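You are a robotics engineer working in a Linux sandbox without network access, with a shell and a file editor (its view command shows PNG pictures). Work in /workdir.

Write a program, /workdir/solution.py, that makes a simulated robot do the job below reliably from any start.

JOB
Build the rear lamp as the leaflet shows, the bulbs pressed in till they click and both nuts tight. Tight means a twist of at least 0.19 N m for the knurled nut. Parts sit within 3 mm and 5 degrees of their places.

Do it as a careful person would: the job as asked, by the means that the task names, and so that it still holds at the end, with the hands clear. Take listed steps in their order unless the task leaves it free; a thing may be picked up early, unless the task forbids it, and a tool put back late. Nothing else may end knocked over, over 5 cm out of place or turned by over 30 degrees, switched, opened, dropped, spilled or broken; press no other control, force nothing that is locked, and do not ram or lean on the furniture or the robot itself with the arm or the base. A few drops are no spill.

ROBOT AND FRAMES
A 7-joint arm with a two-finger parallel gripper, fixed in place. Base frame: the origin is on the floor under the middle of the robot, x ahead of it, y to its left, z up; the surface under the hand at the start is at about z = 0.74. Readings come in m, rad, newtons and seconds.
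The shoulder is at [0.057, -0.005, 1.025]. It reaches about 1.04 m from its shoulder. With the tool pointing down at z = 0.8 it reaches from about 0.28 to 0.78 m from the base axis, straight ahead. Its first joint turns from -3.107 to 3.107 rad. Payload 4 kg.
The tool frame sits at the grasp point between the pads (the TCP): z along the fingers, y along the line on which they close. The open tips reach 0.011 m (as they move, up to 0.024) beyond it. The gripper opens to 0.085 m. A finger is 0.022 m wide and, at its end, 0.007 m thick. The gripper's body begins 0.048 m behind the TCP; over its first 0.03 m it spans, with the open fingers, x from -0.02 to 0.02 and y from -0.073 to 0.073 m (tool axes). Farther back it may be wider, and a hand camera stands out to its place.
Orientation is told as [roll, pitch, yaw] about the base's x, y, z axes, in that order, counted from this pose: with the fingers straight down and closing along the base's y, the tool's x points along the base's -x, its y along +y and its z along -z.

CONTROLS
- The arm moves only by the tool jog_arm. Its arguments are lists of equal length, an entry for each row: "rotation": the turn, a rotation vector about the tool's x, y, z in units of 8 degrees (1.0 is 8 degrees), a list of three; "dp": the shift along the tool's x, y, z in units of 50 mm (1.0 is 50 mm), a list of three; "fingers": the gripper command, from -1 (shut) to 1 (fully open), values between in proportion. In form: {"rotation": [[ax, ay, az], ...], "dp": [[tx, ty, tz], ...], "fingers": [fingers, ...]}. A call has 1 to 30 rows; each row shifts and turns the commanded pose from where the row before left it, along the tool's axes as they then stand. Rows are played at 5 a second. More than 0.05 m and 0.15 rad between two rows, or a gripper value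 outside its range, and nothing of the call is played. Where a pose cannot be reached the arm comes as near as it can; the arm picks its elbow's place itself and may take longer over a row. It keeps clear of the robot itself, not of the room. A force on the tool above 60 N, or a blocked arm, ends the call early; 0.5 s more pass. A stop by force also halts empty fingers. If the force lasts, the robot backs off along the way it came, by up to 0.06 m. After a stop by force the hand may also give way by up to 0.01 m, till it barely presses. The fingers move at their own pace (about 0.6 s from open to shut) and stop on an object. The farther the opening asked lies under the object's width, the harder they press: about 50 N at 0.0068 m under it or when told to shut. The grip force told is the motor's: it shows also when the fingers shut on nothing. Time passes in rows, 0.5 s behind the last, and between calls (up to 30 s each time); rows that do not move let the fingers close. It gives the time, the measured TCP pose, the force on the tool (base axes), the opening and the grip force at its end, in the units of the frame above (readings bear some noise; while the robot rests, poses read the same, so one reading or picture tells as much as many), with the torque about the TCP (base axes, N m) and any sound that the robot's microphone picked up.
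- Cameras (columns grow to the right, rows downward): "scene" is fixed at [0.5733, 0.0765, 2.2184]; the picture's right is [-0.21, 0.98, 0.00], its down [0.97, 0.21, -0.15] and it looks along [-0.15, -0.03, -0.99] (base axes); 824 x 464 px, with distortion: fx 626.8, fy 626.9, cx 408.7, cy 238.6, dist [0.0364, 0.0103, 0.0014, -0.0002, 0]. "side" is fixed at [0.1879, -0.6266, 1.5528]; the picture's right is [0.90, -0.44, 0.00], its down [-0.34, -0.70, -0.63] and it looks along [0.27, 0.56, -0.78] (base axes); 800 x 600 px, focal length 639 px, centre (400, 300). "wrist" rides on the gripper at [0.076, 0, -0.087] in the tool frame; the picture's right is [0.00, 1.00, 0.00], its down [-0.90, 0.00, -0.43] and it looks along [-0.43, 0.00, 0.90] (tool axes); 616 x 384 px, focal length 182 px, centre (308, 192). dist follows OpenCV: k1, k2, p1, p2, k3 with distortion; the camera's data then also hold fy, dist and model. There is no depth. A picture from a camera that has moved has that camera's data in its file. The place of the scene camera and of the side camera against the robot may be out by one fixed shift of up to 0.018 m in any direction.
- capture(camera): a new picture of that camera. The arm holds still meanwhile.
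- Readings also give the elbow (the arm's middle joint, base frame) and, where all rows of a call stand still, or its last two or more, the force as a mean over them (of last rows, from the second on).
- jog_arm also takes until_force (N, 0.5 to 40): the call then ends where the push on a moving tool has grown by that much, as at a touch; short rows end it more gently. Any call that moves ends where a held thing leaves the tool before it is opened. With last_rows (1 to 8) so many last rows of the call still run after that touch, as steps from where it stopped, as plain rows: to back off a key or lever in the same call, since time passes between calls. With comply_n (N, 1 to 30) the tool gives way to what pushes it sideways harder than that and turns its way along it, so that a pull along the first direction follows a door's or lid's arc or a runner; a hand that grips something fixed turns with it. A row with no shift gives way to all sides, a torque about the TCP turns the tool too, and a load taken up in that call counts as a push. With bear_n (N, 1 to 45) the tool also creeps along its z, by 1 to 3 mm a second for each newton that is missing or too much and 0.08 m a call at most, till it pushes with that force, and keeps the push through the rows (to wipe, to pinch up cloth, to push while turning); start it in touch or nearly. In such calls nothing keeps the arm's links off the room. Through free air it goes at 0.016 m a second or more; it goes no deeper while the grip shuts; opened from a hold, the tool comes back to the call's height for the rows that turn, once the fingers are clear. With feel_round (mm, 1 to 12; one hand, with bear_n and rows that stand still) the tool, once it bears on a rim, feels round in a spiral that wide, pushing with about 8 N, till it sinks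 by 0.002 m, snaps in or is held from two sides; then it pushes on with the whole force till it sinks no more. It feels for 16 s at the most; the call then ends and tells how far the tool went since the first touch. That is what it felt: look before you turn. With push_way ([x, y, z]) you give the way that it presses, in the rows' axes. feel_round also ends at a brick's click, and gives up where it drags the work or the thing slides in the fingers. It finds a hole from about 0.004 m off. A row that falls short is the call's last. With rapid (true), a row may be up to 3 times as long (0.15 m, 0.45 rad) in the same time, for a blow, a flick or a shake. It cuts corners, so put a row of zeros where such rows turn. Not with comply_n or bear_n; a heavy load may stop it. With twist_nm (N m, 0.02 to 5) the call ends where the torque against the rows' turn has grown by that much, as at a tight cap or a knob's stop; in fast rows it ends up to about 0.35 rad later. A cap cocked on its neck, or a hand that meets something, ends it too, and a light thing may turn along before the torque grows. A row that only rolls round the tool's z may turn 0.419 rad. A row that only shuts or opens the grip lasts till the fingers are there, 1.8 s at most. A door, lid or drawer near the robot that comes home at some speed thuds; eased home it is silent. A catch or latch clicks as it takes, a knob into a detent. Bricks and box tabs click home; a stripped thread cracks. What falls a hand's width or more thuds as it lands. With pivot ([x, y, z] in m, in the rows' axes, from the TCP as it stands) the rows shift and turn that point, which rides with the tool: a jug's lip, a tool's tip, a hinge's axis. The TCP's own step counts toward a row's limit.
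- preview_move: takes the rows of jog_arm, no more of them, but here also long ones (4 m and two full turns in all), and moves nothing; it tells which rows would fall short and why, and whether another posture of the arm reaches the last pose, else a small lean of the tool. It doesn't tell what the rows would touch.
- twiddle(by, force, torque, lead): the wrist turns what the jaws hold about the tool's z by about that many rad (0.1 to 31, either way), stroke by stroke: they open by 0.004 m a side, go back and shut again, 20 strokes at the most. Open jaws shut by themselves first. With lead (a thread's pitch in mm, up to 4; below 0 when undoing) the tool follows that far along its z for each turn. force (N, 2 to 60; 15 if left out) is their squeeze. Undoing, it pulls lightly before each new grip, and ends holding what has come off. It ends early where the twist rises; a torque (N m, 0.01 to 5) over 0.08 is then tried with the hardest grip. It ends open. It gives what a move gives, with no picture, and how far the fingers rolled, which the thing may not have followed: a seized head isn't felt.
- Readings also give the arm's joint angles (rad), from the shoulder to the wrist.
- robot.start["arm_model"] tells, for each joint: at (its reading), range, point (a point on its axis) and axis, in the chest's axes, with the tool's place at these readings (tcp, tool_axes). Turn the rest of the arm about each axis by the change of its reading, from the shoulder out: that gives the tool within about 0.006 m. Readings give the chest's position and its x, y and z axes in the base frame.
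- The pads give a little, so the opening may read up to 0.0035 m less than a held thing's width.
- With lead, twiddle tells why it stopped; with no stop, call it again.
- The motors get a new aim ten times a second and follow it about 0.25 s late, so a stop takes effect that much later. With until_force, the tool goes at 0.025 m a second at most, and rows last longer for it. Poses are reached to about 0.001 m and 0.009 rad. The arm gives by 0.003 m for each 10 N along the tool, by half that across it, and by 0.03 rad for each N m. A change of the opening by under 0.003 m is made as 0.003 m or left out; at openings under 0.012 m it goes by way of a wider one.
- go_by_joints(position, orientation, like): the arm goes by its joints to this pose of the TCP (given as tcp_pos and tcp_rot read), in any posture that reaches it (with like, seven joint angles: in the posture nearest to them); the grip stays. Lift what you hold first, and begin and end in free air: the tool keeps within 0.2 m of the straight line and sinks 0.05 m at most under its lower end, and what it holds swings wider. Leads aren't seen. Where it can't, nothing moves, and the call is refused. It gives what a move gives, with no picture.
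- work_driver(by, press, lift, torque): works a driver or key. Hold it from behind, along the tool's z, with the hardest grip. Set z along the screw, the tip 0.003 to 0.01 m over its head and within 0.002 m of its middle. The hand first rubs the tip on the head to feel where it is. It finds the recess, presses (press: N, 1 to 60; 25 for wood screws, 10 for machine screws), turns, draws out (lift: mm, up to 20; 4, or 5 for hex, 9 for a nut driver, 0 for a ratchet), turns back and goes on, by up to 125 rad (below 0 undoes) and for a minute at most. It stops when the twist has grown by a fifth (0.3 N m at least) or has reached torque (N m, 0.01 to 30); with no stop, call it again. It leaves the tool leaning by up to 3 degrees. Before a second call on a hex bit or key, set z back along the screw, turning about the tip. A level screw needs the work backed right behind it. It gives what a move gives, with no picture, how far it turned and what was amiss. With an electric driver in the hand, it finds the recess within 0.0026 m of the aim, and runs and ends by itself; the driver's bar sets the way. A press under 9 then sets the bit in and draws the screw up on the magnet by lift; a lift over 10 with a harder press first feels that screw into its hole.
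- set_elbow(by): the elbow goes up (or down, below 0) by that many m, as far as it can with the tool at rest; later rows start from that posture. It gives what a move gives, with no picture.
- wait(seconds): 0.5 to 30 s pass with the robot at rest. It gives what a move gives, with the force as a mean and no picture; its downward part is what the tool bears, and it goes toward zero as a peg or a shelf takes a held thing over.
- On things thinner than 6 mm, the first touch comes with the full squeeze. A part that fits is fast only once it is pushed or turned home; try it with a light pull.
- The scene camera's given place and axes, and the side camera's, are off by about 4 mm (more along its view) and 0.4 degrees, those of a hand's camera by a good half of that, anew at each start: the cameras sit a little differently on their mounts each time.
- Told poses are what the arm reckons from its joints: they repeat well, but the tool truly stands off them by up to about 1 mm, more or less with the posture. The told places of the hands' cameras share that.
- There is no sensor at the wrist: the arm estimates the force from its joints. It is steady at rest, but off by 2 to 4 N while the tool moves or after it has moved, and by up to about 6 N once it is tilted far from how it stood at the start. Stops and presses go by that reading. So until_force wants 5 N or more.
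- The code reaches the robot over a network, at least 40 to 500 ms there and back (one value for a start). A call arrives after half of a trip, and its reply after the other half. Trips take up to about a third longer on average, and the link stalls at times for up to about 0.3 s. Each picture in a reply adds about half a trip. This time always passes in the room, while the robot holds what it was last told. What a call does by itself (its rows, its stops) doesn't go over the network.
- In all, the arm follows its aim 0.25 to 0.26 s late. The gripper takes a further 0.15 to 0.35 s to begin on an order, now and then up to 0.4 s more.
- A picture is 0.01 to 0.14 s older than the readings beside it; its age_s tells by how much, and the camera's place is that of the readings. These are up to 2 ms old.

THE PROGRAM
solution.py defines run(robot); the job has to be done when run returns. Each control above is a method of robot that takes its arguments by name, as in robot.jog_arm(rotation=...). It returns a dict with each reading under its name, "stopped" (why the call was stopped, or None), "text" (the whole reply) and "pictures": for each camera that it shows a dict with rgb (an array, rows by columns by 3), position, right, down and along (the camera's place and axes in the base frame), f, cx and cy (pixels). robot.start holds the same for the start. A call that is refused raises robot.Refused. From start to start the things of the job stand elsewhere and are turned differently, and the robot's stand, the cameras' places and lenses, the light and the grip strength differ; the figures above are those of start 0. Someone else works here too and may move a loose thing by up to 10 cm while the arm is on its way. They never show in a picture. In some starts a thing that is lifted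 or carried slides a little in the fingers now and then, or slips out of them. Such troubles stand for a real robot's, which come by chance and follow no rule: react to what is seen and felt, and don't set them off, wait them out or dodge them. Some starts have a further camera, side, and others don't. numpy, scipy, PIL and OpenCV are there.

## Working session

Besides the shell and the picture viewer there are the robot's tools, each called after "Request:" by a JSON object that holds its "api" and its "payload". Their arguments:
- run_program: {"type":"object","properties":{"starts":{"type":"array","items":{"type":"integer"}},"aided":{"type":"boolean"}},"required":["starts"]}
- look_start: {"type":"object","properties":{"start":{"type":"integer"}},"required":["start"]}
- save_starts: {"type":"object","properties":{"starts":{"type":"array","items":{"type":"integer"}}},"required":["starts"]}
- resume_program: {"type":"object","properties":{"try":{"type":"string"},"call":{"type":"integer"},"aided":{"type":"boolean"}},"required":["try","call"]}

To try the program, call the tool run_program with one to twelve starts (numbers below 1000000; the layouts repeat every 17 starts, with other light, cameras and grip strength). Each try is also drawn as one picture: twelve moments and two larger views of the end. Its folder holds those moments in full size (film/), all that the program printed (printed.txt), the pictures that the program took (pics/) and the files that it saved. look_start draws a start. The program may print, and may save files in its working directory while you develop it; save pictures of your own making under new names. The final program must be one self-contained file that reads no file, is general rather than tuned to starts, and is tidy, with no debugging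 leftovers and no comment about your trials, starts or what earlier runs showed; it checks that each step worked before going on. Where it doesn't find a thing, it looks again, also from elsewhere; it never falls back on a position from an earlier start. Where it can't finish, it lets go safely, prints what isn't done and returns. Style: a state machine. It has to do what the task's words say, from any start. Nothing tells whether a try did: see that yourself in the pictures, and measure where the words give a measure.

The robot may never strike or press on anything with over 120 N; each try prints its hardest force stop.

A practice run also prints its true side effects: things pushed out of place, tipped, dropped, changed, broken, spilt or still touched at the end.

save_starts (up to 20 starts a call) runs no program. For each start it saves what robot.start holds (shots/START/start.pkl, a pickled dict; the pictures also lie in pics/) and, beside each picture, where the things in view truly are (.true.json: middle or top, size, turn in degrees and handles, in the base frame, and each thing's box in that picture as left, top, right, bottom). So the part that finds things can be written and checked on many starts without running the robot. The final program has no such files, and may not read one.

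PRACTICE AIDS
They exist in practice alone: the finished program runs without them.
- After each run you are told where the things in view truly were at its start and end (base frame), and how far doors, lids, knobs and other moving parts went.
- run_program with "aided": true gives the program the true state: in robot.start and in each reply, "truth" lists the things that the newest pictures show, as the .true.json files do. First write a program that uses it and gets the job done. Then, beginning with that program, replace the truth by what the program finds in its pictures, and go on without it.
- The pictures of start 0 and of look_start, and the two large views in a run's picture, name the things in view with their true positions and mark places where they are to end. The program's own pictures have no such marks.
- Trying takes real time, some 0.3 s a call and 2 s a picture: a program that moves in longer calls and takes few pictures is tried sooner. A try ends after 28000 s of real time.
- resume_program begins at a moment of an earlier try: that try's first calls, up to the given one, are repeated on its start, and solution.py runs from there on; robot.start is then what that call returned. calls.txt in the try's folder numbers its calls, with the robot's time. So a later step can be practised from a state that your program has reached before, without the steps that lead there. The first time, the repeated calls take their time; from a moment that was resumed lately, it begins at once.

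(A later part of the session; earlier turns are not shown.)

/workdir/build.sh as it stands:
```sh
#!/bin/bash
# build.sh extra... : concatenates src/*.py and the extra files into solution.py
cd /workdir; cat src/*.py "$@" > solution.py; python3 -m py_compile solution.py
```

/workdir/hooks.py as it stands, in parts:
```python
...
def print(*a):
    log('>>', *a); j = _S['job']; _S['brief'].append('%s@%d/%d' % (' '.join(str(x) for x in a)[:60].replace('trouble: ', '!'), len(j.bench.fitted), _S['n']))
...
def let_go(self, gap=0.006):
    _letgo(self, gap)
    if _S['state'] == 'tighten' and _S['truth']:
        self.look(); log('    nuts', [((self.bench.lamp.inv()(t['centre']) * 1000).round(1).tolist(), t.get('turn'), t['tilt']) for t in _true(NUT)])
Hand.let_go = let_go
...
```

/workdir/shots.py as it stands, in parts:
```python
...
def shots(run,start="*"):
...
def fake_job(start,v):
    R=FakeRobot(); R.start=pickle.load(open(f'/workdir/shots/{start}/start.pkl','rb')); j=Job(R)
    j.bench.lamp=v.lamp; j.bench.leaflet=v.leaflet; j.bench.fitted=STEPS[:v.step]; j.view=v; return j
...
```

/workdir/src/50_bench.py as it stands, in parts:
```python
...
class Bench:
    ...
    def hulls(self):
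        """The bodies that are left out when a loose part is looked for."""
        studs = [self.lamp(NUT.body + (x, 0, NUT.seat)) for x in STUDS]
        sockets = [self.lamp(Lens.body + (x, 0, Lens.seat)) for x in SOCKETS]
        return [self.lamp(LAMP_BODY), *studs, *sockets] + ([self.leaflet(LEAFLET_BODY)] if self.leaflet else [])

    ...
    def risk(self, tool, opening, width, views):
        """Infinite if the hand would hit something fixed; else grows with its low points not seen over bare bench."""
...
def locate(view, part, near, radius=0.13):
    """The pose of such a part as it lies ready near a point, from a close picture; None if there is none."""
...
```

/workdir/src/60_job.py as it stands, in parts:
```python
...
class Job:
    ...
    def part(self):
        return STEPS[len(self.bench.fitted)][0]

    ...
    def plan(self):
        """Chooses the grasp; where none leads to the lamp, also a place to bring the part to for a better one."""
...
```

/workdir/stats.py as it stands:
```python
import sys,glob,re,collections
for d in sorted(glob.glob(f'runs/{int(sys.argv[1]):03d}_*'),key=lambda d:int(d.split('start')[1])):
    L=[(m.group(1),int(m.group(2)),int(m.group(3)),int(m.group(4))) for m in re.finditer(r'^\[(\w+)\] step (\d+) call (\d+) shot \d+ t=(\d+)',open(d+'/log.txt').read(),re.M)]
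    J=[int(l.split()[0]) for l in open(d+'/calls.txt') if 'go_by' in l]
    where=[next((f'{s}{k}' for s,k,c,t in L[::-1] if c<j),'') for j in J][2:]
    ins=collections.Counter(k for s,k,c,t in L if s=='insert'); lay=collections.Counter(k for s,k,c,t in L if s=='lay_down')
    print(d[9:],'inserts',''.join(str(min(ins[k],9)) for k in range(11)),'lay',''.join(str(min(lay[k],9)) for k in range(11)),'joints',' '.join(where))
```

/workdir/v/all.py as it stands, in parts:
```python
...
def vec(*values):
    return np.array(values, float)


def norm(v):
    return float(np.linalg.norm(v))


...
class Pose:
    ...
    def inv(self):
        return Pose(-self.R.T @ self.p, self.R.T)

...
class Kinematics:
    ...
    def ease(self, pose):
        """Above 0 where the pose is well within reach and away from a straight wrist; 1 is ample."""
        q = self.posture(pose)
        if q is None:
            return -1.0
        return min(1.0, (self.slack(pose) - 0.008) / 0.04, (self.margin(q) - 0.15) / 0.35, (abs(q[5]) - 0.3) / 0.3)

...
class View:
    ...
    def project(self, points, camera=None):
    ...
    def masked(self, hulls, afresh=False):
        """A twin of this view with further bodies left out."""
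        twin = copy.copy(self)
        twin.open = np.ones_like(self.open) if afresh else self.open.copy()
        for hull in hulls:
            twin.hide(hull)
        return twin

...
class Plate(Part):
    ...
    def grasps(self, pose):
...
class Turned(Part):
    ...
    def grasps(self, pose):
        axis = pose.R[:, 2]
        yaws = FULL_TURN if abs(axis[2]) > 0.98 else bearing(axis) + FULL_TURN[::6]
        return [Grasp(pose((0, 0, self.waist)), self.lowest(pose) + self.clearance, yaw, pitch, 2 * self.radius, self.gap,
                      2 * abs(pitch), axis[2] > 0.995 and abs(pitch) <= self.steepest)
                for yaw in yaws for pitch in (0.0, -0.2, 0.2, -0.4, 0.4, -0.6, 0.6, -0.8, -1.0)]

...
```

```bash
cd /workdir; sed -i "s/t.get('turn')/t.get('yaw')/" hooks.py; cat > t24.py <<'EOF'
from shots import *
import time
for s in (8,10,5,1,9,3):
    try: V=shots(19,s)
    except Exception as e: print(s,e); continue
    done=set()
    for i,v in enumerate(V):
        if v.tag=='find wrist' and v.step not in done and i+1<len(V) and V[i+1].tag!='find wrist' and not V[i+1].tag.startswith('find'):
            j=fake_job(s,v); part=v.part
            T=[t for t in v.truth if part.name in t['name']]
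            c=min(T,key=lambda t:norm(v.project(vec(*t['centre']))-(308,150)))
            j.pose=locate(v.masked(j.bench.hulls()),part,vec(*c['centre']))
            if j.pose is None: print(s,v.step,'not located'); continue
            done.add(v.step)
            fixed={w.s['cam']:w for w in V[:i] if w.s['cam']!='wrist'}
            j.hand.look_round=lambda:fixed
            t0=time.time()
            try: r=j.plan().__name__
            except Trouble as e: print(s,v.step,e); continue
            g=part.grasps(j.pose)[j.choice]
            print(s,v.step,part.name,r,'tilt %.2f cost %.2f risk %.2f ease %.2f pitch %.2f open %.3f'%(j.pose.tilt,g.cost,j.bench.risk(g.tool,g.opening,g.width,[v]),j.kin.ease(g.tool),g.tool.tilt,g.opening),j.bench.lamp.inv()(j.pose.p)[:2].round(2),j.resting_place and j.bench.lamp.inv()(j.resting_place.p)[:2].round(2),len(j.bench.plates),'%.1fs'%(time.time()-t0))
    del V
EOF
python3 t24.py
```

```text
8 0 gasket take tilt 0.00 cost 0.40 risk 0.00 ease 1.00 pitch 0.20 open 0.078 [0.22 0.03] None 1 1.6s
8 1 reflector take tilt 0.00 cost 1.60 risk 0.00 ease 0.16 pitch 0.70 open 0.078 [0.32 0.01] None 1 0.8s
8 2 bulb take tilt 1.48 cost 0.00 risk 0.00 ease 0.75 pitch 0.79 open 0.038 [-0.43 -0.24] None 0 0.1s
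8 3 bulb take tilt 1.48 cost 0.00 risk 0.00 ease 0.89 pitch 0.78 open 0.038 [-0.51 -0.09] None 0 0.1s
8 4 bulb take tilt 1.49 cost 0.00 risk 0.19 ease 0.71 pitch 0.79 open 0.038 [-0.04  0.09] None 0 0.1s
8 5 amber lens take tilt 0.00 cost 0.00 risk 0.00 ease 1.00 pitch 0.00 open 0.070 [-0.33 -0.06] None 0 0.4s
8 6 red lens take tilt 0.00 cost 0.00 risk 0.00 ease 1.00 pitch 0.00 open 0.070 [-0.05 -0.13] None 0 0.3s
8 7 white lens take tilt 0.00 cost 0.00 risk 0.00 ease 0.75 pitch 0.00 open 0.070 [-0.19  0.09] None 0 0.4s
8 8 bezel draw_near tilt 0.38 cost -1.20 risk 2.38 ease 0.07 pitch 0.80 open 0.000 [0.45 0.02] [0.25 0.02] 0 0.3s
10 0 gasket take tilt 0.00 cost 0.70 risk 0.00 ease 1.00 pitch 0.20 open 0.068 [0.22 0.01] None 1 1.5s
10 1 reflector take tilt 0.00 cost 1.60 risk 0.00 ease 0.18 pitch 0.70 open 0.078 [0.32 0.01] None 1 0.7s
10 2 bulb take tilt 1.49 cost 0.00 risk 0.00 ease 1.00 pitch 0.79 open 0.038 [ 0.04 -0.14] None 0 0.1s
10 3 bulb take tilt 1.49 cost 0.40 risk 0.03 ease 0.55 pitch 0.40 open 0.032 [-0.31  0.13] [-0.35  0.09] 0 0.2s
10 4 bulb take tilt 1.48 cost 0.30 risk 0.45 ease 0.48 pitch 0.79 open 0.028 [-0.14  0.05] None 0 0.1s
5 0 gasket take tilt 0.00 cost 0.00 risk 0.06 ease 1.00 pitch 0.00 open 0.078 [0.23 0.03] None 1 1.7s
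5 1 reflector take tilt 0.00 cost 0.00 risk 0.00 ease 0.81 pitch 0.00 open 0.078 [0.32 0.01] None 1 1.1s
5 2 bulb take tilt 1.49 cost 0.00 risk 0.67 ease 1.00 pitch 0.79 open 0.038 [-0.34  0.11] None 0 0.1s
5 3 bulb take tilt 1.49 cost 0.00 risk 0.38 ease 1.00 pitch 0.79 open 0.038 [-0.21  0.09] None 0 0.1s
5 4 bulb take tilt 1.49 cost 0.40 risk 0.00 ease 1.00 pitch 0.40 open 0.032 [-0.16 -0.12] [-0.23 -0.06] 0 0.3s
5 5 amber lens take tilt 0.00 cost 0.00 risk 0.00 ease 1.00 pitch 0.00 open 0.070 [-0.17  0.15] None 0 0.4s
5 6 red lens take tilt 0.00 cost 0.80 risk 0.00 ease 0.56 pitch 0.40 open 0.070 [-0.4  -0.17] None 0 0.1s
5 7 white lens take tilt 0.00 cost 0.40 risk 0.00 ease 1.00 pitch 0.20 open 0.070 [ 0.07 -0.1 ] None 0 0.2s
5 8 bezel draw_near tilt 0.34 cost -1.50 risk 0.35 ease 0.84 pitch 0.50 open 0.000 [ 0.45 -0.  ] [ 0.39 -0.  ] 0 0.3s
5 9 nut take tilt 0.00 cost 0.00 risk 0.00 ease 0.44 pitch 0.00 open 0.044 [-0.06 -0.11] None 0 0.4s
5 10 nut take tilt 0.00 cost 0.00 risk 0.00 ease 0.98 pitch 0.00 open 0.044 [-0.33 -0.05] None 0 0.4s
1 0 gasket take tilt 0.00 cost 1.00 risk 1.55 ease 1.00 pitch 0.00 open 0.063 [0.23 0.01] None 1 1.8s
1 1 reflector take tilt 0.00 cost 0.20 risk 0.00 ease 1.00 pitch 0.00 open 0.078 [ 0.33 -0.03] None 1 1.2s
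1 2 bulb take tilt 1.48 cost 0.00 risk 0.00 ease 0.03 pitch 0.79 open 0.038 [-0.19 -0.11] None 0 0.1s
1 3 bulb take tilt 1.48 cost 1.70 risk 0.00 ease 1.00 pitch 0.90 open 0.048 [-0.27 -0.26] [-0.26 -0.1 ] 0 0.7s
1 4 bulb take tilt 1.49 cost 0.00 risk 0.00 ease 1.00 pitch 0.00 open 0.032 [-0.23  0.06] [-0.26  0.12] 0 0.3s
1 5 amber lens take tilt 0.00 cost 0.40 risk 0.00 ease 1.00 pitch 0.20 open 0.070 [-0.01 -0.16] None 0 0.3s
1 6 red lens take tilt 0.00 cost 0.80 risk 0.00 ease 1.00 pitch 0.40 open 0.070 [-0.36 -0.15] None 0 0.2s
1 7 white lens take tilt 0.00 cost 0.40 risk 0.00 ease 1.00 pitch 0.20 open 0.070 [ 0.07 -0.14] None 0 0.3s
1 8 bezel take tilt 0.00 cost 0.00 risk 0.00 ease 1.00 pitch 0.00 open 0.078 [0.43 0.02] None 0 0.7s
1 9 nut take tilt 0.00 cost 0.00 risk 0.00 ease 1.00 pitch 0.00 open 0.044 [-0.21 -0.05] None 0 0.4s
1 10 nut take tilt 0.00 cost 0.00 risk 0.00 ease 0.82 pitch 0.00 open 0.044 [-0.06  0.12] None 0 0.4s
9 0 gasket take tilt 0.09 cost 0.00 risk 0.00 ease 1.00 pitch 0.00 open 0.078 [ 0.21 -0.07] None 1 1.9s
9 1 reflector take tilt 0.00 cost 0.00 risk 0.00 ease 1.00 pitch 0.00 open 0.078 [0.32 0.01] None 1 1.4s
9 2 bulb take tilt 1.49 cost 0.40 risk 0.12 ease 1.00 pitch 0.40 open 0.032 [-0.14  0.14] [-0.32  0.1 ] 0 0.6s
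9 3 bulb take tilt 1.48 cost 0.30 risk 0.35 ease 1.00 pitch 0.79 open 0.028 [-0.07 -0.12] None 0 0.1s
9 4 bulb take tilt 1.49 cost 0.00 risk 0.02 ease 0.33 pitch 0.00 open 0.032 [-0.12  0.09] [-0.31  0.1 ] 0 0.8s
9 5 amber lens take tilt 0.00 cost 0.00 risk 0.00 ease 1.00 pitch 0.00 open 0.070 [-0.39 -0.07] None 0 0.4s
9 6 red lens take tilt 0.00 cost 0.00 risk 0.00 ease 1.00 pitch 0.00 open 0.070 [-0.21 -0.08] None 0 0.4s
9 7 white lens take tilt 0.00 cost 0.00 risk 0.00 ease 1.00 pitch 0.00 open 0.070 [-0.42  0.08] None 0 0.4s
9 8 bezel take tilt 0.00 cost 0.00 risk 0.00 ease 1.00 pitch 0.00 open 0.078 [ 0.42 -0.01] None 0 1.0s
9 9 nut take tilt 0.00 cost 0.00 risk 0.00 ease 0.61 pitch 0.00 open 0.044 [-0.18  0.1 ] None 0 0.5s
9 10 nut take tilt 0.00 cost 0.00 risk 0.00 ease 0.79 pitch 0.00 open 0.044 [-0.25  0.13] None 0 0.5s
3 0 gasket take tilt 0.00 cost 0.00 risk 0.00 ease 1.00 pitch 0.00 open 0.078 [0.22 0.01] None 2 1.9s
3 1 reflector take tilt 0.00 cost 0.00 risk 0.00 ease 1.00 pitch 0.00 open 0.078 [0.32 0.01] None 1 1.2s
3 2 bulb take tilt 1.49 cost 0.00 risk 0.25 ease 0.46 pitch 0.79 open 0.038 [-0.17  0.16] None 0 0.1s
3 3 bulb take tilt 1.49 cost 0.00 risk 0.02 ease 0.98 pitch 0.00 open 0.032 [-0.1   0.11] [-0.17  0.13] 0 0.2s
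3 4 bulb take tilt 1.49 cost 0.00 risk 0.00 ease 1.00 pitch 0.00 open 0.032 [ 0.02 -0.1 ] [-0.01 -0.12] 0 0.3s
3 5 amber lens take tilt 0.00 cost 0.00 risk 0.00 ease 1.00 pitch 0.00 open 0.070 [ 0.07 -0.12] None 0 0.3s
3 6 red lens take tilt 0.00 cost 0.00 risk 0.00 ease 1.00 pitch 0.00 open 0.070 [-0.2  -0.04] None 0 0.3s
3 7 white lens take tilt 0.00 cost 0.40 risk 0.00 ease 1.00 pitch 0.20 open 0.070 [-0.21 -0.17] None 0 0.2s
3 8 bezel take tilt 0.00 cost 0.00 risk 0.00 ease 1.00 pitch 0.00 open 0.078 [0.4  0.02] None 0 0.7s
3 9 nut take tilt 0.00 cost 0.00 risk 0.00 ease 1.00 pitch 0.00 open 0.044 [-0.22  0.08] None 0 0.4s
3 10 nut take tilt 0.00 cost 0.00 risk 0.00 ease 1.00 pitch 0.00 open 0.044 [-0.27  0.1 ] None 0 0.4s
```

```bash
cd /workdir; ./build.sh hooks.py; (nohup bash -c 'for i in $(seq 400); do echo $(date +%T) $(free -m | sed -n 2p) $(cat /sys/fs/cgroup/memory.current 2>/dev/null); sleep 15; done' > v/mem.txt 2>&1 &); df -h /workdir | tail -1
```

```text
/dev/vda        252G  3.4G   78G   5% /
```

Request:
{"api": "run_program", "payload": {"starts": [4,5,6,7,8,10,12,13,14,15,16], "aided": true}}

```text
start 4: the program ran to its end; ended at 1272 s after 553 calls; force stops 0; side effects: none; picture: runs/020_start4/film.png
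truly, at the start (base frame, m): lamp gasket middle [0.243, 0.484, 0.756], turned 52.0 degrees; lamp reflector middle [0.035, 0.672, 0.748], turned 44.0 degrees; amber lens middle [0.621, -0.02, 0.756], turned -141.0 degrees; red lens middle [0.845, 0.223, 0.756], turned 174.0 degrees; white lens middle [0.384, 0.138, 0.756], turned -79.0 degrees; lamp bezel middle [0.164, 0.552, 0.757], turned 42.0 degrees; lamp bulb middle [0.733, 0.17, 0.749], turned 155.0 degrees; lamp bulb middle [0.605, 0.279, 0.749], turned 147.0 degrees; lamp bulb middle [0.579, 0.452, 0.749], turned 111.0 degrees; knurled nut middle [0.291, 0.326, 0.748], turned 143.0 degrees; knurled nut middle [0.494, -0.027, 0.748], turned -165.0 degrees
truly, at the end (base frame, m): lamp gasket middle [0.417, 0.348, 0.774], turned -45.0 degrees; lamp reflector middle [0.417, 0.346, 0.784], turned 135.0 degrees; amber lens middle [0.374, 0.391, 0.802], turned 105.0 degrees; red lens middle [0.417, 0.347, 0.802], turned 99.0 degrees; white lens middle [0.461, 0.303, 0.802], turned -126.0 degrees; lamp bezel middle [0.418, 0.347, 0.792], turned -45.0 degrees; knurled nut middle [0.505, 0.258, 0.803], turned -17.0 degrees; knurled nut middle [0.329, 0.435, 0.803], turned 151.0 degrees
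!the bulb is no longer where it was@2/112; slid@2; slid@8; slid@10; the lamp is built@11/553

start 5: the program ran to its end; ended at 1312 s after 552 calls; force stops 0; side effects: none; picture: runs/020_start5/film.png
truly, at the start (base frame, m): lamp gasket middle [0.234, 0.634, 0.756], turned 42.0 degrees; lamp reflector middle [0.184, 0.707, 0.762], turned 45.0 degrees; amber lens middle [0.435, 0.261, 0.756], turned -30.0 degrees; red lens middle [0.823, 0.328, 0.756], turned -78.0 degrees; white lens middle [0.441, 0.604, 0.756], turned -10.0 degrees; lamp bezel middle [0.105, 0.808, 0.756], turned 50.0 degrees; lamp bulb middle [0.496, 0.293, 0.749], turned 8.0 degrees; lamp bulb middle [0.631, 0.449, 0.749], turned -133.0 degrees; lamp bulb middle [0.581, 0.188, 0.749], turned -15.0 degrees; knurled nut middle [0.535, 0.525, 0.748], turned -27.0 degrees; knurled nut middle [0.685, 0.284, 0.748], turned -33.0 degrees
truly, at the end (base frame, m): lamp gasket middle [0.416, 0.489, 0.774], turned 135.0 degrees; lamp reflector middle [0.416, 0.488, 0.784], turned 135.0 degrees; amber lens middle [0.373, 0.532, 0.802], turned 104.0 degrees; red lens middle [0.417, 0.488, 0.802], turned 28.0 degrees; white lens middle [0.46, 0.445, 0.802], turned 95.0 degrees; lamp bezel middle [0.417, 0.489, 0.792], turned 135.0 degrees; knurled nut middle [0.505, 0.4, 0.803], turned 52.0 degrees; knurled nut middle [0.329, 0.576, 0.803], turned -59.0 degrees
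slid@1; slid@7; slid@8; SLIP(take); !the part left the fingers@9/437; the lamp is built@11/552

start 6: the program ran to its end; ended at 1483 s after 693 calls; force stops 0; side effects: none; picture: runs/020_start6/film.png
truly, at the start (base frame, m): lamp gasket middle [0.294, 0.543, 0.756], turned 46.0 degrees; lamp reflector middle [0.219, 0.601, 0.762], turned 45.0 degrees; amber lens middle [0.622, 0.399, 0.756], turned 106.0 degrees; red lens middle [0.821, 0.365, 0.756], turned 4.0 degrees; white lens middle [0.52, 0.472, 0.756], turned 8.0 degrees; lamp bezel middle [0.178, 0.704, 0.755], turned 47.0 degrees; lamp bulb middle [0.67, 0.196, 0.749], turned -107.0 degrees; lamp bulb middle [0.617, 0.03, 0.749], turned -139.0 degrees; lamp bulb middle [0.327, 0.252, 0.749], turned 113.0 degrees; knurled nut middle [0.304, 0.348, 0.748], turned -96.0 degrees; knurled nut middle [0.579, 0.099, 0.748], turned 87.0 degrees
truly, at the end (base frame, m): lamp gasket middle [0.453, 0.383, 0.774], turned -45.0 degrees; lamp reflector middle [0.453, 0.383, 0.784], turned 135.0 degrees; amber lens middle [0.408, 0.427, 0.802], turned -120.0 degrees; red lens middle [0.453, 0.383, 0.802], turned -72.0 degrees; white lens middle [0.497, 0.339, 0.802], turned 145.0 degrees; lamp bezel middle [0.453, 0.383, 0.792], turned 135.0 degrees; knurled nut middle [0.541, 0.293, 0.803], turned -75.0 degrees; knurled nut middle [0.364, 0.47, 0.803], turned -174.0 degrees
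slid@2; slid@5; slid@7; !the fingers did not close on the bezel@8/484; the lamp is built@11/693

start 7: the program ran to its end; ended at 507 s after 360 calls; force stops 0; side effects: none; picture: runs/020_start7/film.png
truly, at the start (base frame, m): lamp gasket middle [0.199, 0.599, 0.756], turned 46.0 degrees; lamp reflector middle [0.148, 0.672, 0.762], turned 45.0 degrees; amber lens middle [0.497, 0.505, 0.756], turned 78.0 degrees; red lens middle [0.493, 0.158, 0.756], turned -4.0 degrees; white lens middle [0.683, 0.289, 0.756], turned 79.0 degrees; lamp bezel middle [0.077, 0.723, 0.757], turned 47.0 degrees; lamp bulb middle [0.713, 0.153, 0.749], turned -100.0 degrees; lamp bulb middle [0.571, 0.124, 0.749], turned -19.0 degrees; lamp bulb middle [0.256, 0.342, 0.749], turned -37.0 degrees; knurled nut middle [0.541, 0.427, 0.748], turned 103.0 degrees; knurled nut middle [0.468, 0.251, 0.748], turned 81.0 degrees
truly, at the end (base frame, m): lamp gasket middle [0.382, 0.452, 0.774], turned -45.0 degrees; lamp reflector middle [0.383, 0.453, 0.784], turned 135.0 degrees; amber lens middle [0.497, 0.505, 0.756], turned 78.0 degrees; red lens middle [0.493, 0.158, 0.756], turned -4.0 degrees; white lens middle [0.683, 0.289, 0.756], turned 79.0 degrees; lamp bezel middle [0.077, 0.723, 0.757], turned 47.0 degrees; lamp bulb middle [0.338, 0.497, 0.791], turned 172.0 degrees; lamp bulb middle [0.571, 0.124, 0.749], turned -19.0 degrees; lamp bulb middle [0.256, 0.342, 0.749], turned -37.0 degrees; knurled nut middle [0.541, 0.427, 0.748], turned 103.0 degrees; knurled nut middle [0.468, 0.251, 0.748], turned 81.0 degrees
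slid@2; !the bulb is no longer where it was@3/186; !the bulb is no longer where it was@3/203; !the bulb is no longer where it was@3/220; !the bulb is no longer where it was@3/237; !the bulb is no longer where it was@3/254; !the bulb is no longer where it was@3/272; !the bulb is no longer where it was@3/289; !the bulb is no longer where it was@3/306; !the bulb is no longer where it was@3/323; !the bulb is no longer where it was@3/340; !the bulb is no longer where it was@3/357; not done: fit the bulb, fit the bulb, fit the amber lens, fi@3/360

start 8: the program ran to its end; ended at 1182 s after 528 calls; force stops 0; side effects: none; picture: runs/020_start8/film.png
truly, at the start (base frame, m): lamp gasket middle [0.512, 0.571, 0.756], turned 2.0 degrees; lamp reflector middle [0.53, 0.67, 0.762], turned 0.0 degrees; amber lens middle [0.602, 0.016, 0.756], turned -5.0 degrees; red lens middle [0.672, 0.299, 0.756], turned -134.0 degrees; white lens middle [0.446, 0.157, 0.756], turned 82.0 degrees; lamp bezel middle [0.52, 0.801, 0.755], turned 1.0 degrees; lamp bulb middle [0.762, -0.073, 0.749], turned 29.0 degrees; lamp bulb middle [0.617, -0.167, 0.749], turned 94.0 degrees; lamp bulb middle [0.446, 0.325, 0.749], turned -15.0 degrees; knurled nut middle [0.399, 0.424, 0.748], turned 30.0 degrees; knurled nut middle [0.66, 0.069, 0.748], turned -87.0 degrees
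truly, at the end (base frame, m): lamp gasket middle [0.541, 0.35, 0.774], turned -90.0 degrees; lamp reflector middle [0.541, 0.35, 0.784], turned 90.0 degrees; amber lens middle [0.541, 0.412, 0.802], turned -152.0 degrees; red lens middle [0.541, 0.35, 0.802], turned 76.0 degrees; white lens middle [0.541, 0.287, 0.802], turned 142.0 degrees; lamp bezel middle [0.541, 0.35, 0.792], turned 90.0 degrees; knurled nut middle [0.54, 0.475, 0.803], turned 88.0 degrees; knurled nut middle [0.54, 0.225, 0.803], turned 9.0 degrees
SLIP(take); !the part left the fingers@0/45; slid@6; slid@8; the lamp is built@11/528

start 10: the program ran to its end; ended at 1170 s after 606 calls; force stops 0; side effects: none; picture: runs/020_start10/film.png
truly, at the start (base frame, m): lamp gasket middle [0.528, 0.566, 0.756], turned 8.0 degrees; lamp reflector middle [0.53, 0.67, 0.762], turned 0.0 degrees; amber lens middle [0.732, 0.091, 0.756], turned -68.0 degrees; red lens middle [0.5, -0.071, 0.756], turned 21.0 degrees; white lens middle [0.65, 0.168, 0.756], turned -82.0 degrees; lamp bezel middle [0.555, 0.782, 0.757], turned -5.0 degrees; lamp bulb middle [0.475, 0.225, 0.752], turned -166.0 degrees; lamp bulb middle [0.4, 0.057, 0.749], turned -5.0 degrees; lamp bulb middle [0.688, 0.368, 0.749], turned 166.0 degrees; knurled nut middle [0.44, 0.18, 0.748], turned -160.0 degrees; knurled nut middle [0.366, 0.266, 0.748], turned 3.0 degrees
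truly, at the end (base frame, m): lamp gasket middle [0.54, 0.35, 0.774], turned 90.0 degrees; lamp reflector middle [0.54, 0.35, 0.784], turned 90.0 degrees; amber lens middle [0.541, 0.412, 0.802], turned -139.0 degrees; red lens middle [0.541, 0.351, 0.802], turned -129.0 degrees; white lens middle [0.54, 0.288, 0.802], turned 127.0 degrees; lamp bezel middle [0.555, 0.782, 0.757], turned -5.0 degrees; knurled nut middle [0.44, 0.18, 0.748], turned -160.0 degrees; knurled nut middle [0.366, 0.266, 0.748], turned 3.0 degrees
!the bulb is no longer where it was@2/116; SLIP(take); !the part left the fingers@2/161; slid@2; slid@3; !something is in the way at the bulb@4/312; slid@4; SLIP(bring); !the part left the fingers@5/383; !the amber lens is not in its place@5/393; slid@6; slid@7; !no way to take the bezel@8/511; !no way to take the bezel@8/520; !no way to take the bezel@8/530; !no way to take the bezel@8/539; !no way to take the bezel@8/548; !no way to take the bezel@8/557; !no way to take the bezel@8/566; !no way to take the bezel@8/576; !no way to take the bezel@8/585; !no way to take the bezel@8/594; !no way to take the bezel@8/603; not done: fit the bezel, fit the nut, fit the nut, tighten t@8/606

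start 12: the program ran to its end; ended at 1261 s after 582 calls; force stops 0; side effects: none; picture: runs/020_start12/film.png
truly, at the start (base frame, m): lamp gasket middle [0.438, 0.214, 0.756], turned 2.0 degrees; lamp reflector middle [0.48, 0.32, 0.762], turned 0.0 degrees; amber lens middle [0.425, -0.446, 0.756], turned -46.0 degrees; red lens middle [0.345, -0.337, 0.756], turned 150.0 degrees; white lens middle [0.361, -0.028, 0.756], turned -77.0 degrees; lamp bezel middle [0.461, 0.417, 0.757], turned -3.0 degrees; lamp bulb middle [0.655, -0.245, 0.749], turned -133.0 degrees; lamp bulb middle [0.743, -0.329, 0.749], turned -35.0 degrees; lamp bulb middle [0.367, -0.189, 0.749], turned 43.0 degrees; knurled nut middle [0.393, 0.042, 0.748], turned -77.0 degrees; knurled nut middle [0.688, -0.404, 0.748], turned -162.0 degrees; leaflet middle [0.832, 0.051, 0.873], turned -89.0 degrees
truly, at the end (base frame, m): lamp gasket middle [0.49, -0.001, 0.774], turned -90.0 degrees; lamp reflector middle [0.49, 0.0, 0.784], turned 90.0 degrees; amber lens middle [0.49, 0.061, 0.802], turned -141.0 degrees; red lens middle [0.49, -0.001, 0.802], turned -149.0 degrees; white lens middle [0.49, -0.063, 0.802], turned -168.0 degrees; lamp bezel middle [0.491, 0.0, 0.792], turned -90.0 degrees; knurled nut middle [0.49, 0.125, 0.803], turned 164.0 degrees; knurled nut middle [0.49, -0.125, 0.803], turned -120.0 degrees
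slid@2; slid@3; slid@3; slid@4; slid@7; slid@10; the lamp is built@11/582

start 13: the program ran to its end; ended at 555 s after 410 calls; force stops 0; side effects: none; picture: runs/020_start13/film.png
truly, at the start (base frame, m): lamp gasket middle [0.539, 0.455, 0.756], turned 1.0 degrees; lamp reflector middle [0.53, 0.57, 0.762], turned 0.0 degrees; amber lens middle [0.636, -0.171, 0.756], turned -81.0 degrees; red lens middle [0.722, -0.053, 0.756], turned -42.0 degrees; white lens middle [0.819, -0.119, 0.756], turned -148.0 degrees; lamp bezel middle [0.509, 0.681, 0.757], turned 4.0 degrees; lamp bulb middle [0.408, -0.013, 0.749], turned -129.0 degrees; lamp bulb middle [0.435, 0.239, 0.749], turned 141.0 degrees; lamp bulb middle [0.423, 0.166, 0.749], turned 8.0 degrees; knurled nut middle [0.416, -0.123, 0.748], turned -158.0 degrees; knurled nut middle [0.435, 0.096, 0.748], turned -172.0 degrees
truly, at the end (base frame, m): lamp gasket middle [0.54, 0.249, 0.774], turned -90.0 degrees; lamp reflector middle [0.54, 0.25, 0.784], turned 90.0 degrees; amber lens middle [0.636, -0.171, 0.756], turned -81.0 degrees; red lens middle [0.722, -0.053, 0.756], turned -42.0 degrees; white lens middle [0.819, -0.119, 0.756], turned -148.0 degrees; lamp bezel middle [0.509, 0.681, 0.757], turned 4.0 degrees; lamp bulb middle [0.408, -0.013, 0.749], turned -129.0 degrees; lamp bulb middle [0.54, 0.25, 0.791], turned 139.0 degrees; lamp bulb middle [0.54, 0.312, 0.791], turned 159.0 degrees; knurled nut middle [0.416, -0.123, 0.748], turned -158.0 degrees; knurled nut middle [0.435, 0.096, 0.748], turned -172.0 degrees
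slid@3; !the bulb is no longer where it was@4/236; !the bulb is no longer where it was@4/253; !the bulb is no longer where it was@4/270; !the bulb is no longer where it was@4/287; !the bulb is no longer where it was@4/304; !the bulb is no longer where it was@4/321; !the bulb is no longer where it was@4/338; !the bulb is no longer where it was@4/355; !the bulb is no longer where it was@4/372; !the bulb is no longer where it was@4/389; !the bulb is no longer where it was@4/407; not done: fit the bulb, fit the amber lens, fit the red lens@4/410

start 14: the program ran to its end; ended at 1413 s after 517 calls; force stops 0; side effects: none; picture: runs/020_start14/film.png
truly, at the start (base frame, m): lamp gasket middle [0.498, 0.214, 0.756], turned -5.0 degrees; lamp reflector middle [0.48, 0.32, 0.762], turned 0.0 degrees; amber lens middle [0.655, -0.263, 0.756], turned 37.0 degrees; red lens middle [0.561, -0.427, 0.756], turned -95.0 degrees; white lens middle [0.622, 0.092, 0.756], turned 4.0 degrees; lamp bezel middle [0.492, 0.438, 0.757], turned 4.0 degrees; lamp bulb middle [0.374, -0.3, 0.749], turned 125.0 degrees; lamp bulb middle [0.329, -0.37, 0.749], turned 73.0 degrees; lamp bulb middle [0.707, -0.397, 0.749], turned 51.0 degrees; knurled nut middle [0.623, -0.075, 0.748], turned -5.0 degrees; knurled nut middle [0.352, -0.462, 0.748], turned -61.0 degrees
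truly, at the end (base frame, m): lamp gasket middle [0.49, 0.0, 0.774], turned -90.0 degrees; lamp reflector middle [0.491, 0.0, 0.784], turned 90.0 degrees; amber lens middle [0.491, 0.062, 0.802], turned -82.0 degrees; red lens middle [0.491, 0.0, 0.802], turned 175.0 degrees; white lens middle [0.491, -0.062, 0.802], turned -177.0 degrees; lamp bezel middle [0.491, 0.001, 0.792], turned -90.0 degrees; knurled nut middle [0.49, 0.125, 0.803], turned -144.0 degrees; knurled nut middle [0.49, -0.125, 0.803], turned -24.0 degrees
slid@5; !the fingers did not close on the white lens@7/304; slid@7; the lamp is built@11/517

start 15: the program ran to its end; ended at 1668 s after 876 calls; force stops 0; side effects: none; picture: runs/020_start15/film.png
truly, at the start (base frame, m): lamp gasket middle [0.202, 0.588, 0.756], turned 37.0 degrees; lamp reflector middle [0.148, 0.672, 0.762], turned 45.0 degrees; amber lens middle [0.471, 0.513, 0.756], turned -70.0 degrees; red lens middle [0.379, 0.284, 0.756], turned 131.0 degrees; white lens middle [0.791, 0.167, 0.756], turned 75.0 degrees; lamp bezel middle [0.091, 0.746, 0.757], turned 43.0 degrees; lamp bulb middle [0.59, 0.292, 0.749], turned -101.0 degrees; lamp bulb middle [0.542, 0.488, 0.749], turned 142.0 degrees; lamp bulb middle [0.707, 0.338, 0.749], turned 85.0 degrees; knurled nut middle [0.341, 0.387, 0.748], turned -169.0 degrees; knurled nut middle [0.439, 0.119, 0.748], turned -98.0 degrees
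truly, at the end (base frame, m): lamp gasket middle [0.382, 0.452, 0.774], turned 135.0 degrees; lamp reflector middle [0.383, 0.452, 0.784], turned 135.0 degrees; amber lens middle [0.338, 0.497, 0.802], turned 80.0 degrees; red lens middle [0.382, 0.453, 0.802], turned 84.0 degrees; white lens middle [0.426, 0.409, 0.802], turned -145.0 degrees; lamp bezel middle [0.382, 0.454, 0.792], turned 135.0 degrees; knurled nut middle [0.47, 0.364, 0.803], turned -23.0 degrees; knurled nut middle [0.293, 0.541, 0.803], turned 31.0 degrees
slid@0; !the bulb is no longer where it was@2/110; slid@3; slid@4; unseen@4; !the bulb does not go on from this hold@4/365; slid@5; slid@6; slid@7; slid@7; !the white lens does not go on from this hold@7/600; !the fingers did not close on the white lens@7/624; slid@7; !the part left the fingers@7/655; SLIP(take); !the part left the fingers@8/678; slid@8; slid@10; the lamp is built@11/876

start 16: the program ran to its end; ended at 1488 s after 1004 calls; force stops 0; side effects: none; picture: runs/020_start16/film.png
truly, at the start (base frame, m): lamp gasket middle [0.315, 0.581, 0.756], turned 47.0 degrees; lamp reflector middle [0.254, 0.636, 0.762], turned 45.0 degrees; amber lens middle [0.401, 0.302, 0.756], turned 5.0 degrees; red lens middle [0.681, 0.398, 0.756], turned 44.0 degrees; white lens middle [0.621, 0.49, 0.756], turned 131.0 degrees; lamp bezel middle [0.165, 0.697, 0.757], turned 46.0 degrees; lamp bulb middle [0.488, 0.185, 0.749], turned -116.0 degrees; lamp bulb middle [0.767, 0.062, 0.749], turned -102.0 degrees; lamp bulb middle [0.738, 0.241, 0.749], turned -17.0 degrees; knurled nut middle [0.658, 0.105, 0.748], turned -104.0 degrees; knurled nut middle [0.319, 0.348, 0.748], turned 119.0 degrees
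truly, at the end (base frame, m): lamp gasket middle [0.488, 0.417, 0.774], turned 135.0 degrees; lamp reflector middle [0.488, 0.417, 0.784], turned -45.0 degrees; amber lens middle [0.444, 0.461, 0.802], turned -40.0 degrees; red lens middle [0.488, 0.417, 0.802], turned -32.0 degrees; white lens middle [0.688, 0.428, 0.756], turned -56.0 degrees; lamp bezel middle [0.165, 0.697, 0.757], turned 46.0 degrees; lamp bulb middle [0.532, 0.374, 0.791], turned -78.0 degrees; knurled nut middle [0.657, 0.104, 0.748], turned -105.0 degrees; knurled nut middle [0.319, 0.348, 0.748], turned 119.0 degrees
SLIP(take); !the part left the fingers@0/42; SLIP(bring); !the part left the fingers@0/65; !the gasket is not in its place@0/75; slid@1; slid@3; slid@4; slid@6; !the fingers did not close on the white lens@7/458; !the white lens is not in sight@7/600; !the white lens is not in sight@7/734; !the white lens is not in sight@7/867; !the white lens is not in sight@7/1001; not done: fit the white lens, fit the bezel, fit the nut, fi@7/1004
```

```bash
cd /workdir; sort -k4 -n v/mem.txt | tail -1; python3 stats.py 20; for s in 7 13; do echo == $s; grep -n -B14 -m2 "no longer" runs/020_start$s/log.txt | cut -c1-200; done
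```

```text
14:49:00 Mem: 3984 1819 1863 13 527 2165
start4 inserts 11111111111 lay 00100000000 joints 
start5 inserts 11111111111 lay 00001000000 joints 
start6 inserts 11111111111 lay 00111000100 joints 
start7 inserts 11100000000 lay 00100000000 joints 
start8 inserts 11111111111 lay 00000000000 joints 
start10 inserts 11111111000 lay 00210000000 joints 
start12 inserts 11311111111 lay 00111000001 joints 
start13 inserts 11110000000 lay 00010000000 joints 
start14 inserts 11111111111 lay 00000000000 joints 
start15 inserts 11119117311 lay 00102001000 joints bring4
start16 inserts 11111110000 lay 10111000000 joints 
== 7
75-[insert] step 2 call 154 shot 40 t=262 p=[0.32  0.498 0.842] q=[1.6 0.8 0.3 1.6 0.7 0.8 1.1]
76-      height 16.6 (enough 8.0)
77-      height 6.5 (enough 8.0)
78-      height 6.5 (enough 8.0)
79-[press] step 2 call 158 shot 40 t=268 p=[0.321 0.498 0.893] q=[1.6 0.7 0.3 1.6 0.7 0.9 1.2]
80-      #160 jog_arm t=278 p=[0.3393, 0.4974, 0.8356] F=[-1.0, -0.7, 2.8] T=[0.2, -0.08, 0.03] w=0.0000/42 stop='touch' heard=None 
81-      #169 jog_arm t=288 p=[0.3393, 0.498, 0.8341] F=[-2.5, -2.9, 26.6] T=[-0.11, 0.23, 0.13] w=0.0000/43 stop='' heard='snap' 
82-[find] step 3 call 171 shot 40 t=290 p=[0.339 0.497 0.875] q=[ 1.2  0.8  0.3  1.3 -0.3  1.1  0.2]
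83-    found bulb [0.2587 0.342  0.7486] tilt 1.49 [([0.338, 0.497, 0.791], 0), ([0.571, 0.124, 0.749], 85), ([0.256, 0.342, 0.749], 85)] cpu 1.0
84-[plan] step 3 call 177 shot 43 t=296 p=[0.233 0.291 0.903] q=[ 1.3  0.3  0.4  2.1 -0.1  0.8  0.2]
85-    grasp 30 cost 0.40 risk 0.00 ease 1.00 pitch 0.40 w 0.018/0.032 rest [0.2943 0.3828 0.7472] plates 0 cpu 0.3
86-[take] step 3 call 179 shot 45 t=296 p=[0.233 0.291 0.903] q=[ 1.3  0.3  0.4  2.1 -0.1  0.8  0.2]
87-      fit [  0.1  -0.2  -0.4 -38.4  -1.5  -0. ] share 0.57 n 37
88-      fit [  0.    0.   -0.5 -50.7 -10.2   0. ] share 0.66 n 44
89:>> trouble: the bulb is no longer where it was
90-[recover] step 3 call 186 shot 47 t=306 p=[0.261 0.353 0.768] q=[ 1.3  0.9  0.3  1.6 -0.2  1.1  0.3]
91-[find] step 3 call 187 shot 47 t=308 p=[0.261 0.353 0.819] q=[ 1.3  0.8  0.3  1.6 -0.1  1.2  0.3]
92-    found bulb [0.2583 0.3418 0.7485] tilt 1.49 [([0.338, 0.497, 0.791], 0), ([0.571, 0.124, 0.749], 85), ([0.256, 0.342, 0.749], 85)] cpu 0.3
93-[plan] step 3 call 194 shot 49 t=316 p=[0.33  0.28  0.848] q=[ 1.1  0.5  0.4  2.  -0.3  0.7  0.5]
94-    grasp 30 cost 0.40 risk 0.00 ease 1.00 pitch 0.40 w 0.018/0.032 rest [0.2889 0.3749 0.7472] plates 0 cpu 0.3
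95-[take] step 3 call 196 shot 51 t=316 p=[0.33  0.28  0.848] q=[ 1.1  0.5  0.4  2.  -0.3  0.7  0.5]
96-      fit [ 0.1  0.1 -0.2 -7.2 -0.8 -0. ] share 0.60 n 39
97-      fit [ -0.   -0.2  -0.7 -65.6  -9.    0. ] share 0.65 n 44
98:>> trouble: the bulb is no longer where it was
== 13
94-[insert] step 3 call 205 shot 48 t=326 p=[0.529 0.264 0.832] q=[1.  0.9 0.2 1.5 0.6 1.  1. ]
95-      height 17.1 (enough 8.0)
96-      height 4.8 (enough 8.0)
97-      height 4.8 (enough 8.0)
98-[press] step 3 call 209 shot 48 t=332 p=[0.529 0.263 0.879] q=[1.  0.8 0.2 1.5 0.6 1.1 1.1]
99-      #211 jog_arm t=342 p=[0.5402, 0.2493, 0.8359] F=[-0.6, -0.4, 1.1] T=[0.07, 0.02, 0.02] w=0.0000/32 stop='touch' heard=None 
100-      #219 jog_arm t=350 p=[0.5402, 0.2493, 0.8345] F=[-3.6, -0.3, 21.5] T=[0.2, 0.24, -0.05] w=0.0000/34 stop='' heard='snap' 
101-[find] step 4 call 221 shot 48 t=352 p=[0.54  0.25  0.876] q=[ 0.7  0.7  0.3  1.4 -0.2  1.1  0.2]
102-    found bulb [ 0.4083 -0.0136  0.7485] tilt 1.49 [([0.408, -0.013, 0.749], 85), ([0.54, 0.25, 0.791], 0), ([0.54, 0.312, 0.791], 0)] cpu 1.0
103-[plan] step 4 call 227 shot 51 t=359 p=[ 0.384 -0.005  0.874] q=[ 0.3  0.5  0.5  1.9 -0.2  1.1  0.3]
104-    grasp 30 cost 0.40 risk 0.00 ease 1.00 pitch 0.40 w 0.018/0.032 rest [0.4445 0.0573 0.7471] plates 0 cpu 0.3
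105-[take] step 4 call 229 shot 53 t=359 p=[ 0.384 -0.005  0.874] q=[ 0.3  0.5  0.5  1.9 -0.2  1.1  0.3]
106-      fit [ 0.1  0.1 -0.3  0.1 -0.8 -0. ] share 0.74 n 49
107-      fit [ 0.1  0.2 -1.  12.5 -3.6 -0. ] share 0.79 n 53
108:>> trouble: the bulb is no longer where it was
109-[recover] step 4 call 236 shot 55 t=368 p=[ 0.419 -0.016  0.767] q=[ 0.2  0.8  0.4  1.8 -0.4  1.1  0.2]
110-[find] step 4 call 237 shot 55 t=370 p=[ 0.42  -0.017  0.818] q=[ 0.2  0.7  0.5  1.7 -0.4  1.2  0.2]
111-    found bulb [ 0.4079 -0.0133  0.7485] tilt 1.49 [([0.408, -0.013, 0.749], 85), ([0.54, 0.25, 0.791], 0), ([0.54, 0.312, 0.791], 0)] cpu 0.3
112-[plan] step 4 call 244 shot 57 t=377 p=[ 0.368 -0.098  0.874] q=[ 0.1  0.5  0.5  1.9 -0.2  1.1  0.5]
113-    grasp 30 cost 0.40 risk 0.00 ease 1.00 pitch 0.40 w 0.018/0.032 rest [0.4439 0.0571 0.7472] plates 0 cpu 0.4
114-[take] step 4 call 246 shot 59 t=377 p=[ 0.368 -0.098  0.874] q=[ 0.1  0.5  0.5  1.9 -0.2  1.1  0.5]
115-      fit [ 0.   0.4 -0.  24.5 -0.2  0. ] share 0.66 n 43
116-      fit [ 0.1  0.6 -1.2 25.7 -3.8 -0. ] share 0.81 n 54
117:>> trouble: the bulb is no longer where it was
```

```bash
cd /workdir; echo == 10; grep -n -B8 -m1 "no way" runs/020_start10/log.txt | cut -c1-200; echo == 16; grep -n -B10 -A16 -m1 "did not close" runs/020_start16/log.txt | cut -c1-220;  echo == 14; grep -n -B8 -A10 -m1 "did not close" runs/020_start14/log.txt | cut -c1-220; echo == 6; grep -n -B8 -A10 -m1 "did not close" runs/020_start6/log.txt | cut -c1-220
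```

```text
== 10
254-      fit [-0.2 -0.3  2.   3.5  9.1  0.1] share 0.95 n 71
255-      fit [ 0.1 -0.3 -2.2  3.4  9.   0. ] share 0.95 n 72
256-      fit [ 0.6 -0.3 -6.   3.5  8.9 -0. ] share 0.89 n 68
257-    seen [ 0.1 -0.4  2.8] 0.01 end_step
258-    true [[-62.2, 0.2, 30.5, 0]]
259-[find] step 8 call 503 shot 121 t=996 p=[0.54  0.286 0.875] q=[ 0.6  0.7  0.2  1.3 -0.2  1.1  1.2]
260-    found bezel [0.5551 0.7807 0.7565] tilt 0.00 [([0.555, 0.782, 0.757], 0)] cpu 4.9
261-[plan] step 8 call 509 shot 124 t=1010 p=[0.522 0.72  0.828] q=[ 1.1  1.2  0.3  0.8 -0.4  0.6  0.2]
262:>> trouble: no way to take the bezel
== 16
225-      fit [ -0.3  -0.2   0.2   5.4 -11.7  -0.1] share 0.55 n 41
226-    seen [ 0.8  0.2 -0.3] 0.009 end_step
227-    true [[-0.5, 0.5, 29.8, 0]]
228-[find] step 7 call 443 shot 97 t=685 p=[0.485 0.42  0.879] q=[ 1.1  0.9  0.4  1.2 -0.   1.2 -1.6]
229-    found white lens [0.6208 0.4896 0.7536] tilt 0.00 [([0.621, 0.49, 0.756], 0)] cpu 0.7
230-[plan] step 7 call 449 shot 100 t=693 p=[0.592 0.481 0.844] q=[ 0.7  0.9 -0.1  1.1  0.2  0.7 -0.1]
231-    grasp 64 cost 0.40 risk 0.00 ease 1.00 pitch 0.20 w 0.046/0.070 rest None plates 0 cpu 0.2
232-[take] step 7 call 449 shot 100 t=693 p=[0.592 0.481 0.844] q=[ 0.7  0.9 -0.1  1.1  0.2  0.7 -0.1]
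233-      fit [ 0.3  0.7  0.1  0.  -0.  -0. ] share 0.71 n 54
234-      fit [-0.1 -0.3  0.1 -0.   0.   0. ] share 0.64 n 49
235:>> trouble: the fingers did not close on the white lens
236-[recover] step 7 call 458 shot 102 t=705 p=[0.618 0.488 0.773] q=[ 0.7  1.2 -0.1  0.8  0.1  1.  -0.3]
237-[find] step 7 call 459 shot 102 t=706 p=[0.618 0.489 0.823] q=[ 0.7  1.1 -0.1  0.7  0.1  1.1 -0.3]
238-      fallen near [0.6208 0.4896 0.7401] -> None None [([0.688, 0.428, 0.756], 180)] cpu 2.3
239-      fallen near [0.1138 0.6098 0.7722] -> None None [([0.688, 0.428, 0.756], 180)] cpu 2.5
240-      fallen near [0.2548 0.4679 0.7722] -> None None [([0.688, 0.428, 0.756], 180)] cpu 2.4
241-      fallen near [0.3957 0.3261 0.7722] -> [0.277  0.3548 0.8295] [-0.6179 -0.6143  0.4907] [([0.688, 0.428, 0.756], 180)] cpu 1.0
242-      fallen near [0.2854 0.3631 0.8229] -> None None [([0.688, 0.428, 0.756], 180)] cpu 2.4
243-      fallen near [0.5367 0.1842 0.7722] -> None None [([0.688, 0.428, 0.756], 180)] cpu 2.4
244-      fallen near [0.6777 0.0423 0.7722] -> None None [([0.688, 0.428, 0.756], 180)] cpu 0.6
245-      fallen near [ 0.8186 -0.0995  0.7722] -> None None [([0.688, 0.428, 0.756], 180)] cpu 2.5
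246-      fallen near [0.996  0.0767 0.7722] -> None None [([0.688, 0.428, 0.756], 180)] cpu 2.4
247-      fallen near [0.855  0.2185 0.7722] -> None None [([0.688, 0.428, 0.756], 180)] cpu 0.2
248-      fallen near [0.714  0.3604 0.7722] -> [0.6941 0.4251 0.7627] [-0.2119  0.1256  0.9692] [([0.688, 0.428, 0.756], 180)] cpu 2.5
249-      fallen near [0.697  0.4234 0.7496] -> None None [([0.688, 0.428, 0.756], 180)] cpu 2.0
250-      fallen near [0.5731 0.5023 0.7722] -> None None [([0.688, 0.428, 0.756], 180)] cpu 0.2
251-      fallen near [0.4321 0.6442 0.7722] -> None None [([0.688, 0.428, 0.756], 180)] cpu 0.2
== 14
156-    true [[-1.0, -0.6, 30.1, 0]]
157-[find] step 7 call 285 shot 65 t=455 p=[ 0.49  -0.     0.879] q=[ 0.3  0.5  0.5  1.8 -0.3  0.9  1.9]
158-    found white lens [0.6225 0.0934 0.7536] tilt 0.00 [([0.622, 0.092, 0.756], 0)] cpu 0.7
159-[plan] step 7 call 291 shot 68 t=462 p=[0.565 0.086 0.864] q=[ 0.6  0.8  0.8  1.6 -0.6  1.1  0.5]
160-    grasp 18 cost 0.00 risk 0.00 ease 1.00 pitch 0.00 w 0.046/0.070 rest None plates 0 cpu 0.4
161-[take] step 7 call 291 shot 68 t=462 p=[0.565 0.086 0.864] q=[ 0.6  0.8  0.8  1.6 -0.6  1.1  0.5]
162-      fit [-0.3  0.   0.1  0.1 -0.1  0. ] share 0.74 n 56
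163-      fit [ 0.2 -0.1  0.1  0.1 -0.1 -0. ] share 0.70 n 53
164:>> trouble: the fingers did not close on the white lens
165-[recover] step 7 call 304 shot 70 t=481 p=[0.623 0.093 0.773] q=[ 0.7  1.2  1.2  1.4 -1.1  1.3 -1.6]
166-[find] step 7 call 305 shot 70 t=482 p=[0.622 0.093 0.823] q=[ 0.7  1.1  1.2  1.4 -1.   1.4 -1.6]
167-    found white lens [0.6282 0.0876 0.7536] tilt 0.00 [([0.628, 0.087, 0.756], 0)] cpu 0.3
168-[plan] step 7 call 312 shot 72 t=492 p=[ 0.581 -0.004  0.864] q=[ 0.5  0.8  0.8  1.5 -0.6  1.1  0.7]
169-    grasp 27 cost 0.00 risk 0.00 ease 1.00 pitch 0.00 w 0.046/0.070 rest None plates 0 cpu 0.4
170-[take] step 7 call 312 shot 72 t=492 p=[ 0.581 -0.004  0.864] q=[ 0.5  0.8  0.8  1.5 -0.6  1.1  0.7]
171-      fit [-0.3 -0.2  0.1  0.1 -0.1 -0. ] share 0.75 n 58
172-      fit [ 0.2  0.1  0.1  0.2 -0.1  0. ] share 0.71 n 55
173-[bring] step 7 call 325 shot 74 t=511 p=[0.628 0.087 0.804] q=[ 0.7  1.1  1.1  1.4 -1.   1.3 -1.1]
174-      held [-0.2 -0.  17.6] now [ 1.4  0.  -1. ] 1.2 SLID TRUE [-0.8 -0.7  0.5] 0
== 6
255-      #462 jog_arm t=717 p=[0.2304, 0.6753, 0.8349] F=[1.6, -0.9, -0.7] T=[0.16, 0.27, 0.26] w=0.0000/41 stop='' heard=None 
256-[find] step 8 call 462 shot 100 t=717 p=[0.23  0.675 0.835] q=[ 1.3  0.9 -0.1  1.2  0.1  0.7 -0.1]
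257-    found bezel [0.2328 0.6841 0.7538] tilt 0.37 [([0.233, 0.684, 0.753], 21)] cpu 1.4
258-[plan] step 8 call 469 shot 102 t=725 p=[0.223 0.645 0.844] q=[ 1.3  0.8 -0.1  1.4  0.1  0.6 -0.1]
259-    grasp 3 cost 0.40 risk 0.00 ease 1.00 pitch 0.20 w 0.056/0.076 rest [0.5382 0.4685 0.7505] plates 0 cpu 1.4
260-[take] step 8 call 471 shot 104 t=725 p=[0.223 0.645 0.844] q=[ 1.3  0.8 -0.1  1.4  0.1  0.6 -0.1]
261-      fit [ 0.  -0.5 -0.1 -2.   0.2  0.3] share 0.91 n 79
262-      fit [-0.1  0.2  0.   0.  -1.  -0.9] share 0.90 n 69
263:>> trouble: the fingers did not close on the bezel
264-[recover] step 8 call 484 shot 106 t=744 p=[0.239 0.717 0.773] q=[ 1.2  1.2 -0.3  0.7  0.2  1.   0.5]
265-      #485 jog_arm t=745 p=[0.2229, 0.7116, 0.78] F=[-12.9, -16.5, 14.0] T=[-0.45, 1.01, 1.48] w=0.0089/58 stop='touch' heard=None 
266-[find] step 8 call 487 shot 106 t=749 p=[0.238 0.716 0.832] q=[ 1.2  1.1 -0.3  0.7  0.2  1.2  0.5]
267-    found bezel [0.2747 0.7331 0.7509] tilt 0.27 [([0.275, 0.733, 0.751], 15)] cpu 1.5
268-[plan] step 8 call 501 shot 110 t=766 p=[0.349 0.668 0.844] q=[ 1.1  0.9 -0.2  1.1  0.1  0.8  0.1]
269-    grasp 233 cost -1.70 risk 0.38 ease 1.00 pitch 0.30 w 0.000/0.000 rest [0.3166 0.6901 0.754 ] plates 0 cpu 0.3
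270-[draw_near] step 8 call 501 shot 110 t=766 p=[0.349 0.668 0.844] q=[ 1.1  0.9 -0.2  1.1  0.1  0.8  0.1]
271-      #502 jog_arm t=769 p=[0.2735, 0.7298, 0.8146] F=[1.7, -0.8, 0.1] T=[-0.03, 0.39, 0.23] w=0.0000/44 stop='' heard=None 
272-      #503 jog_arm t=770 p=[0.2737, 0.7297, 0.8156] F=[1.7, -0.7, 0.1] T=[-0.07, 0.39, 0.23] w=0.0000/44 stop='' heard=None 
273-      fit [-0.1  0.1  0.2 -0.2  0.2 -0.5] share 0.89 n 122
```

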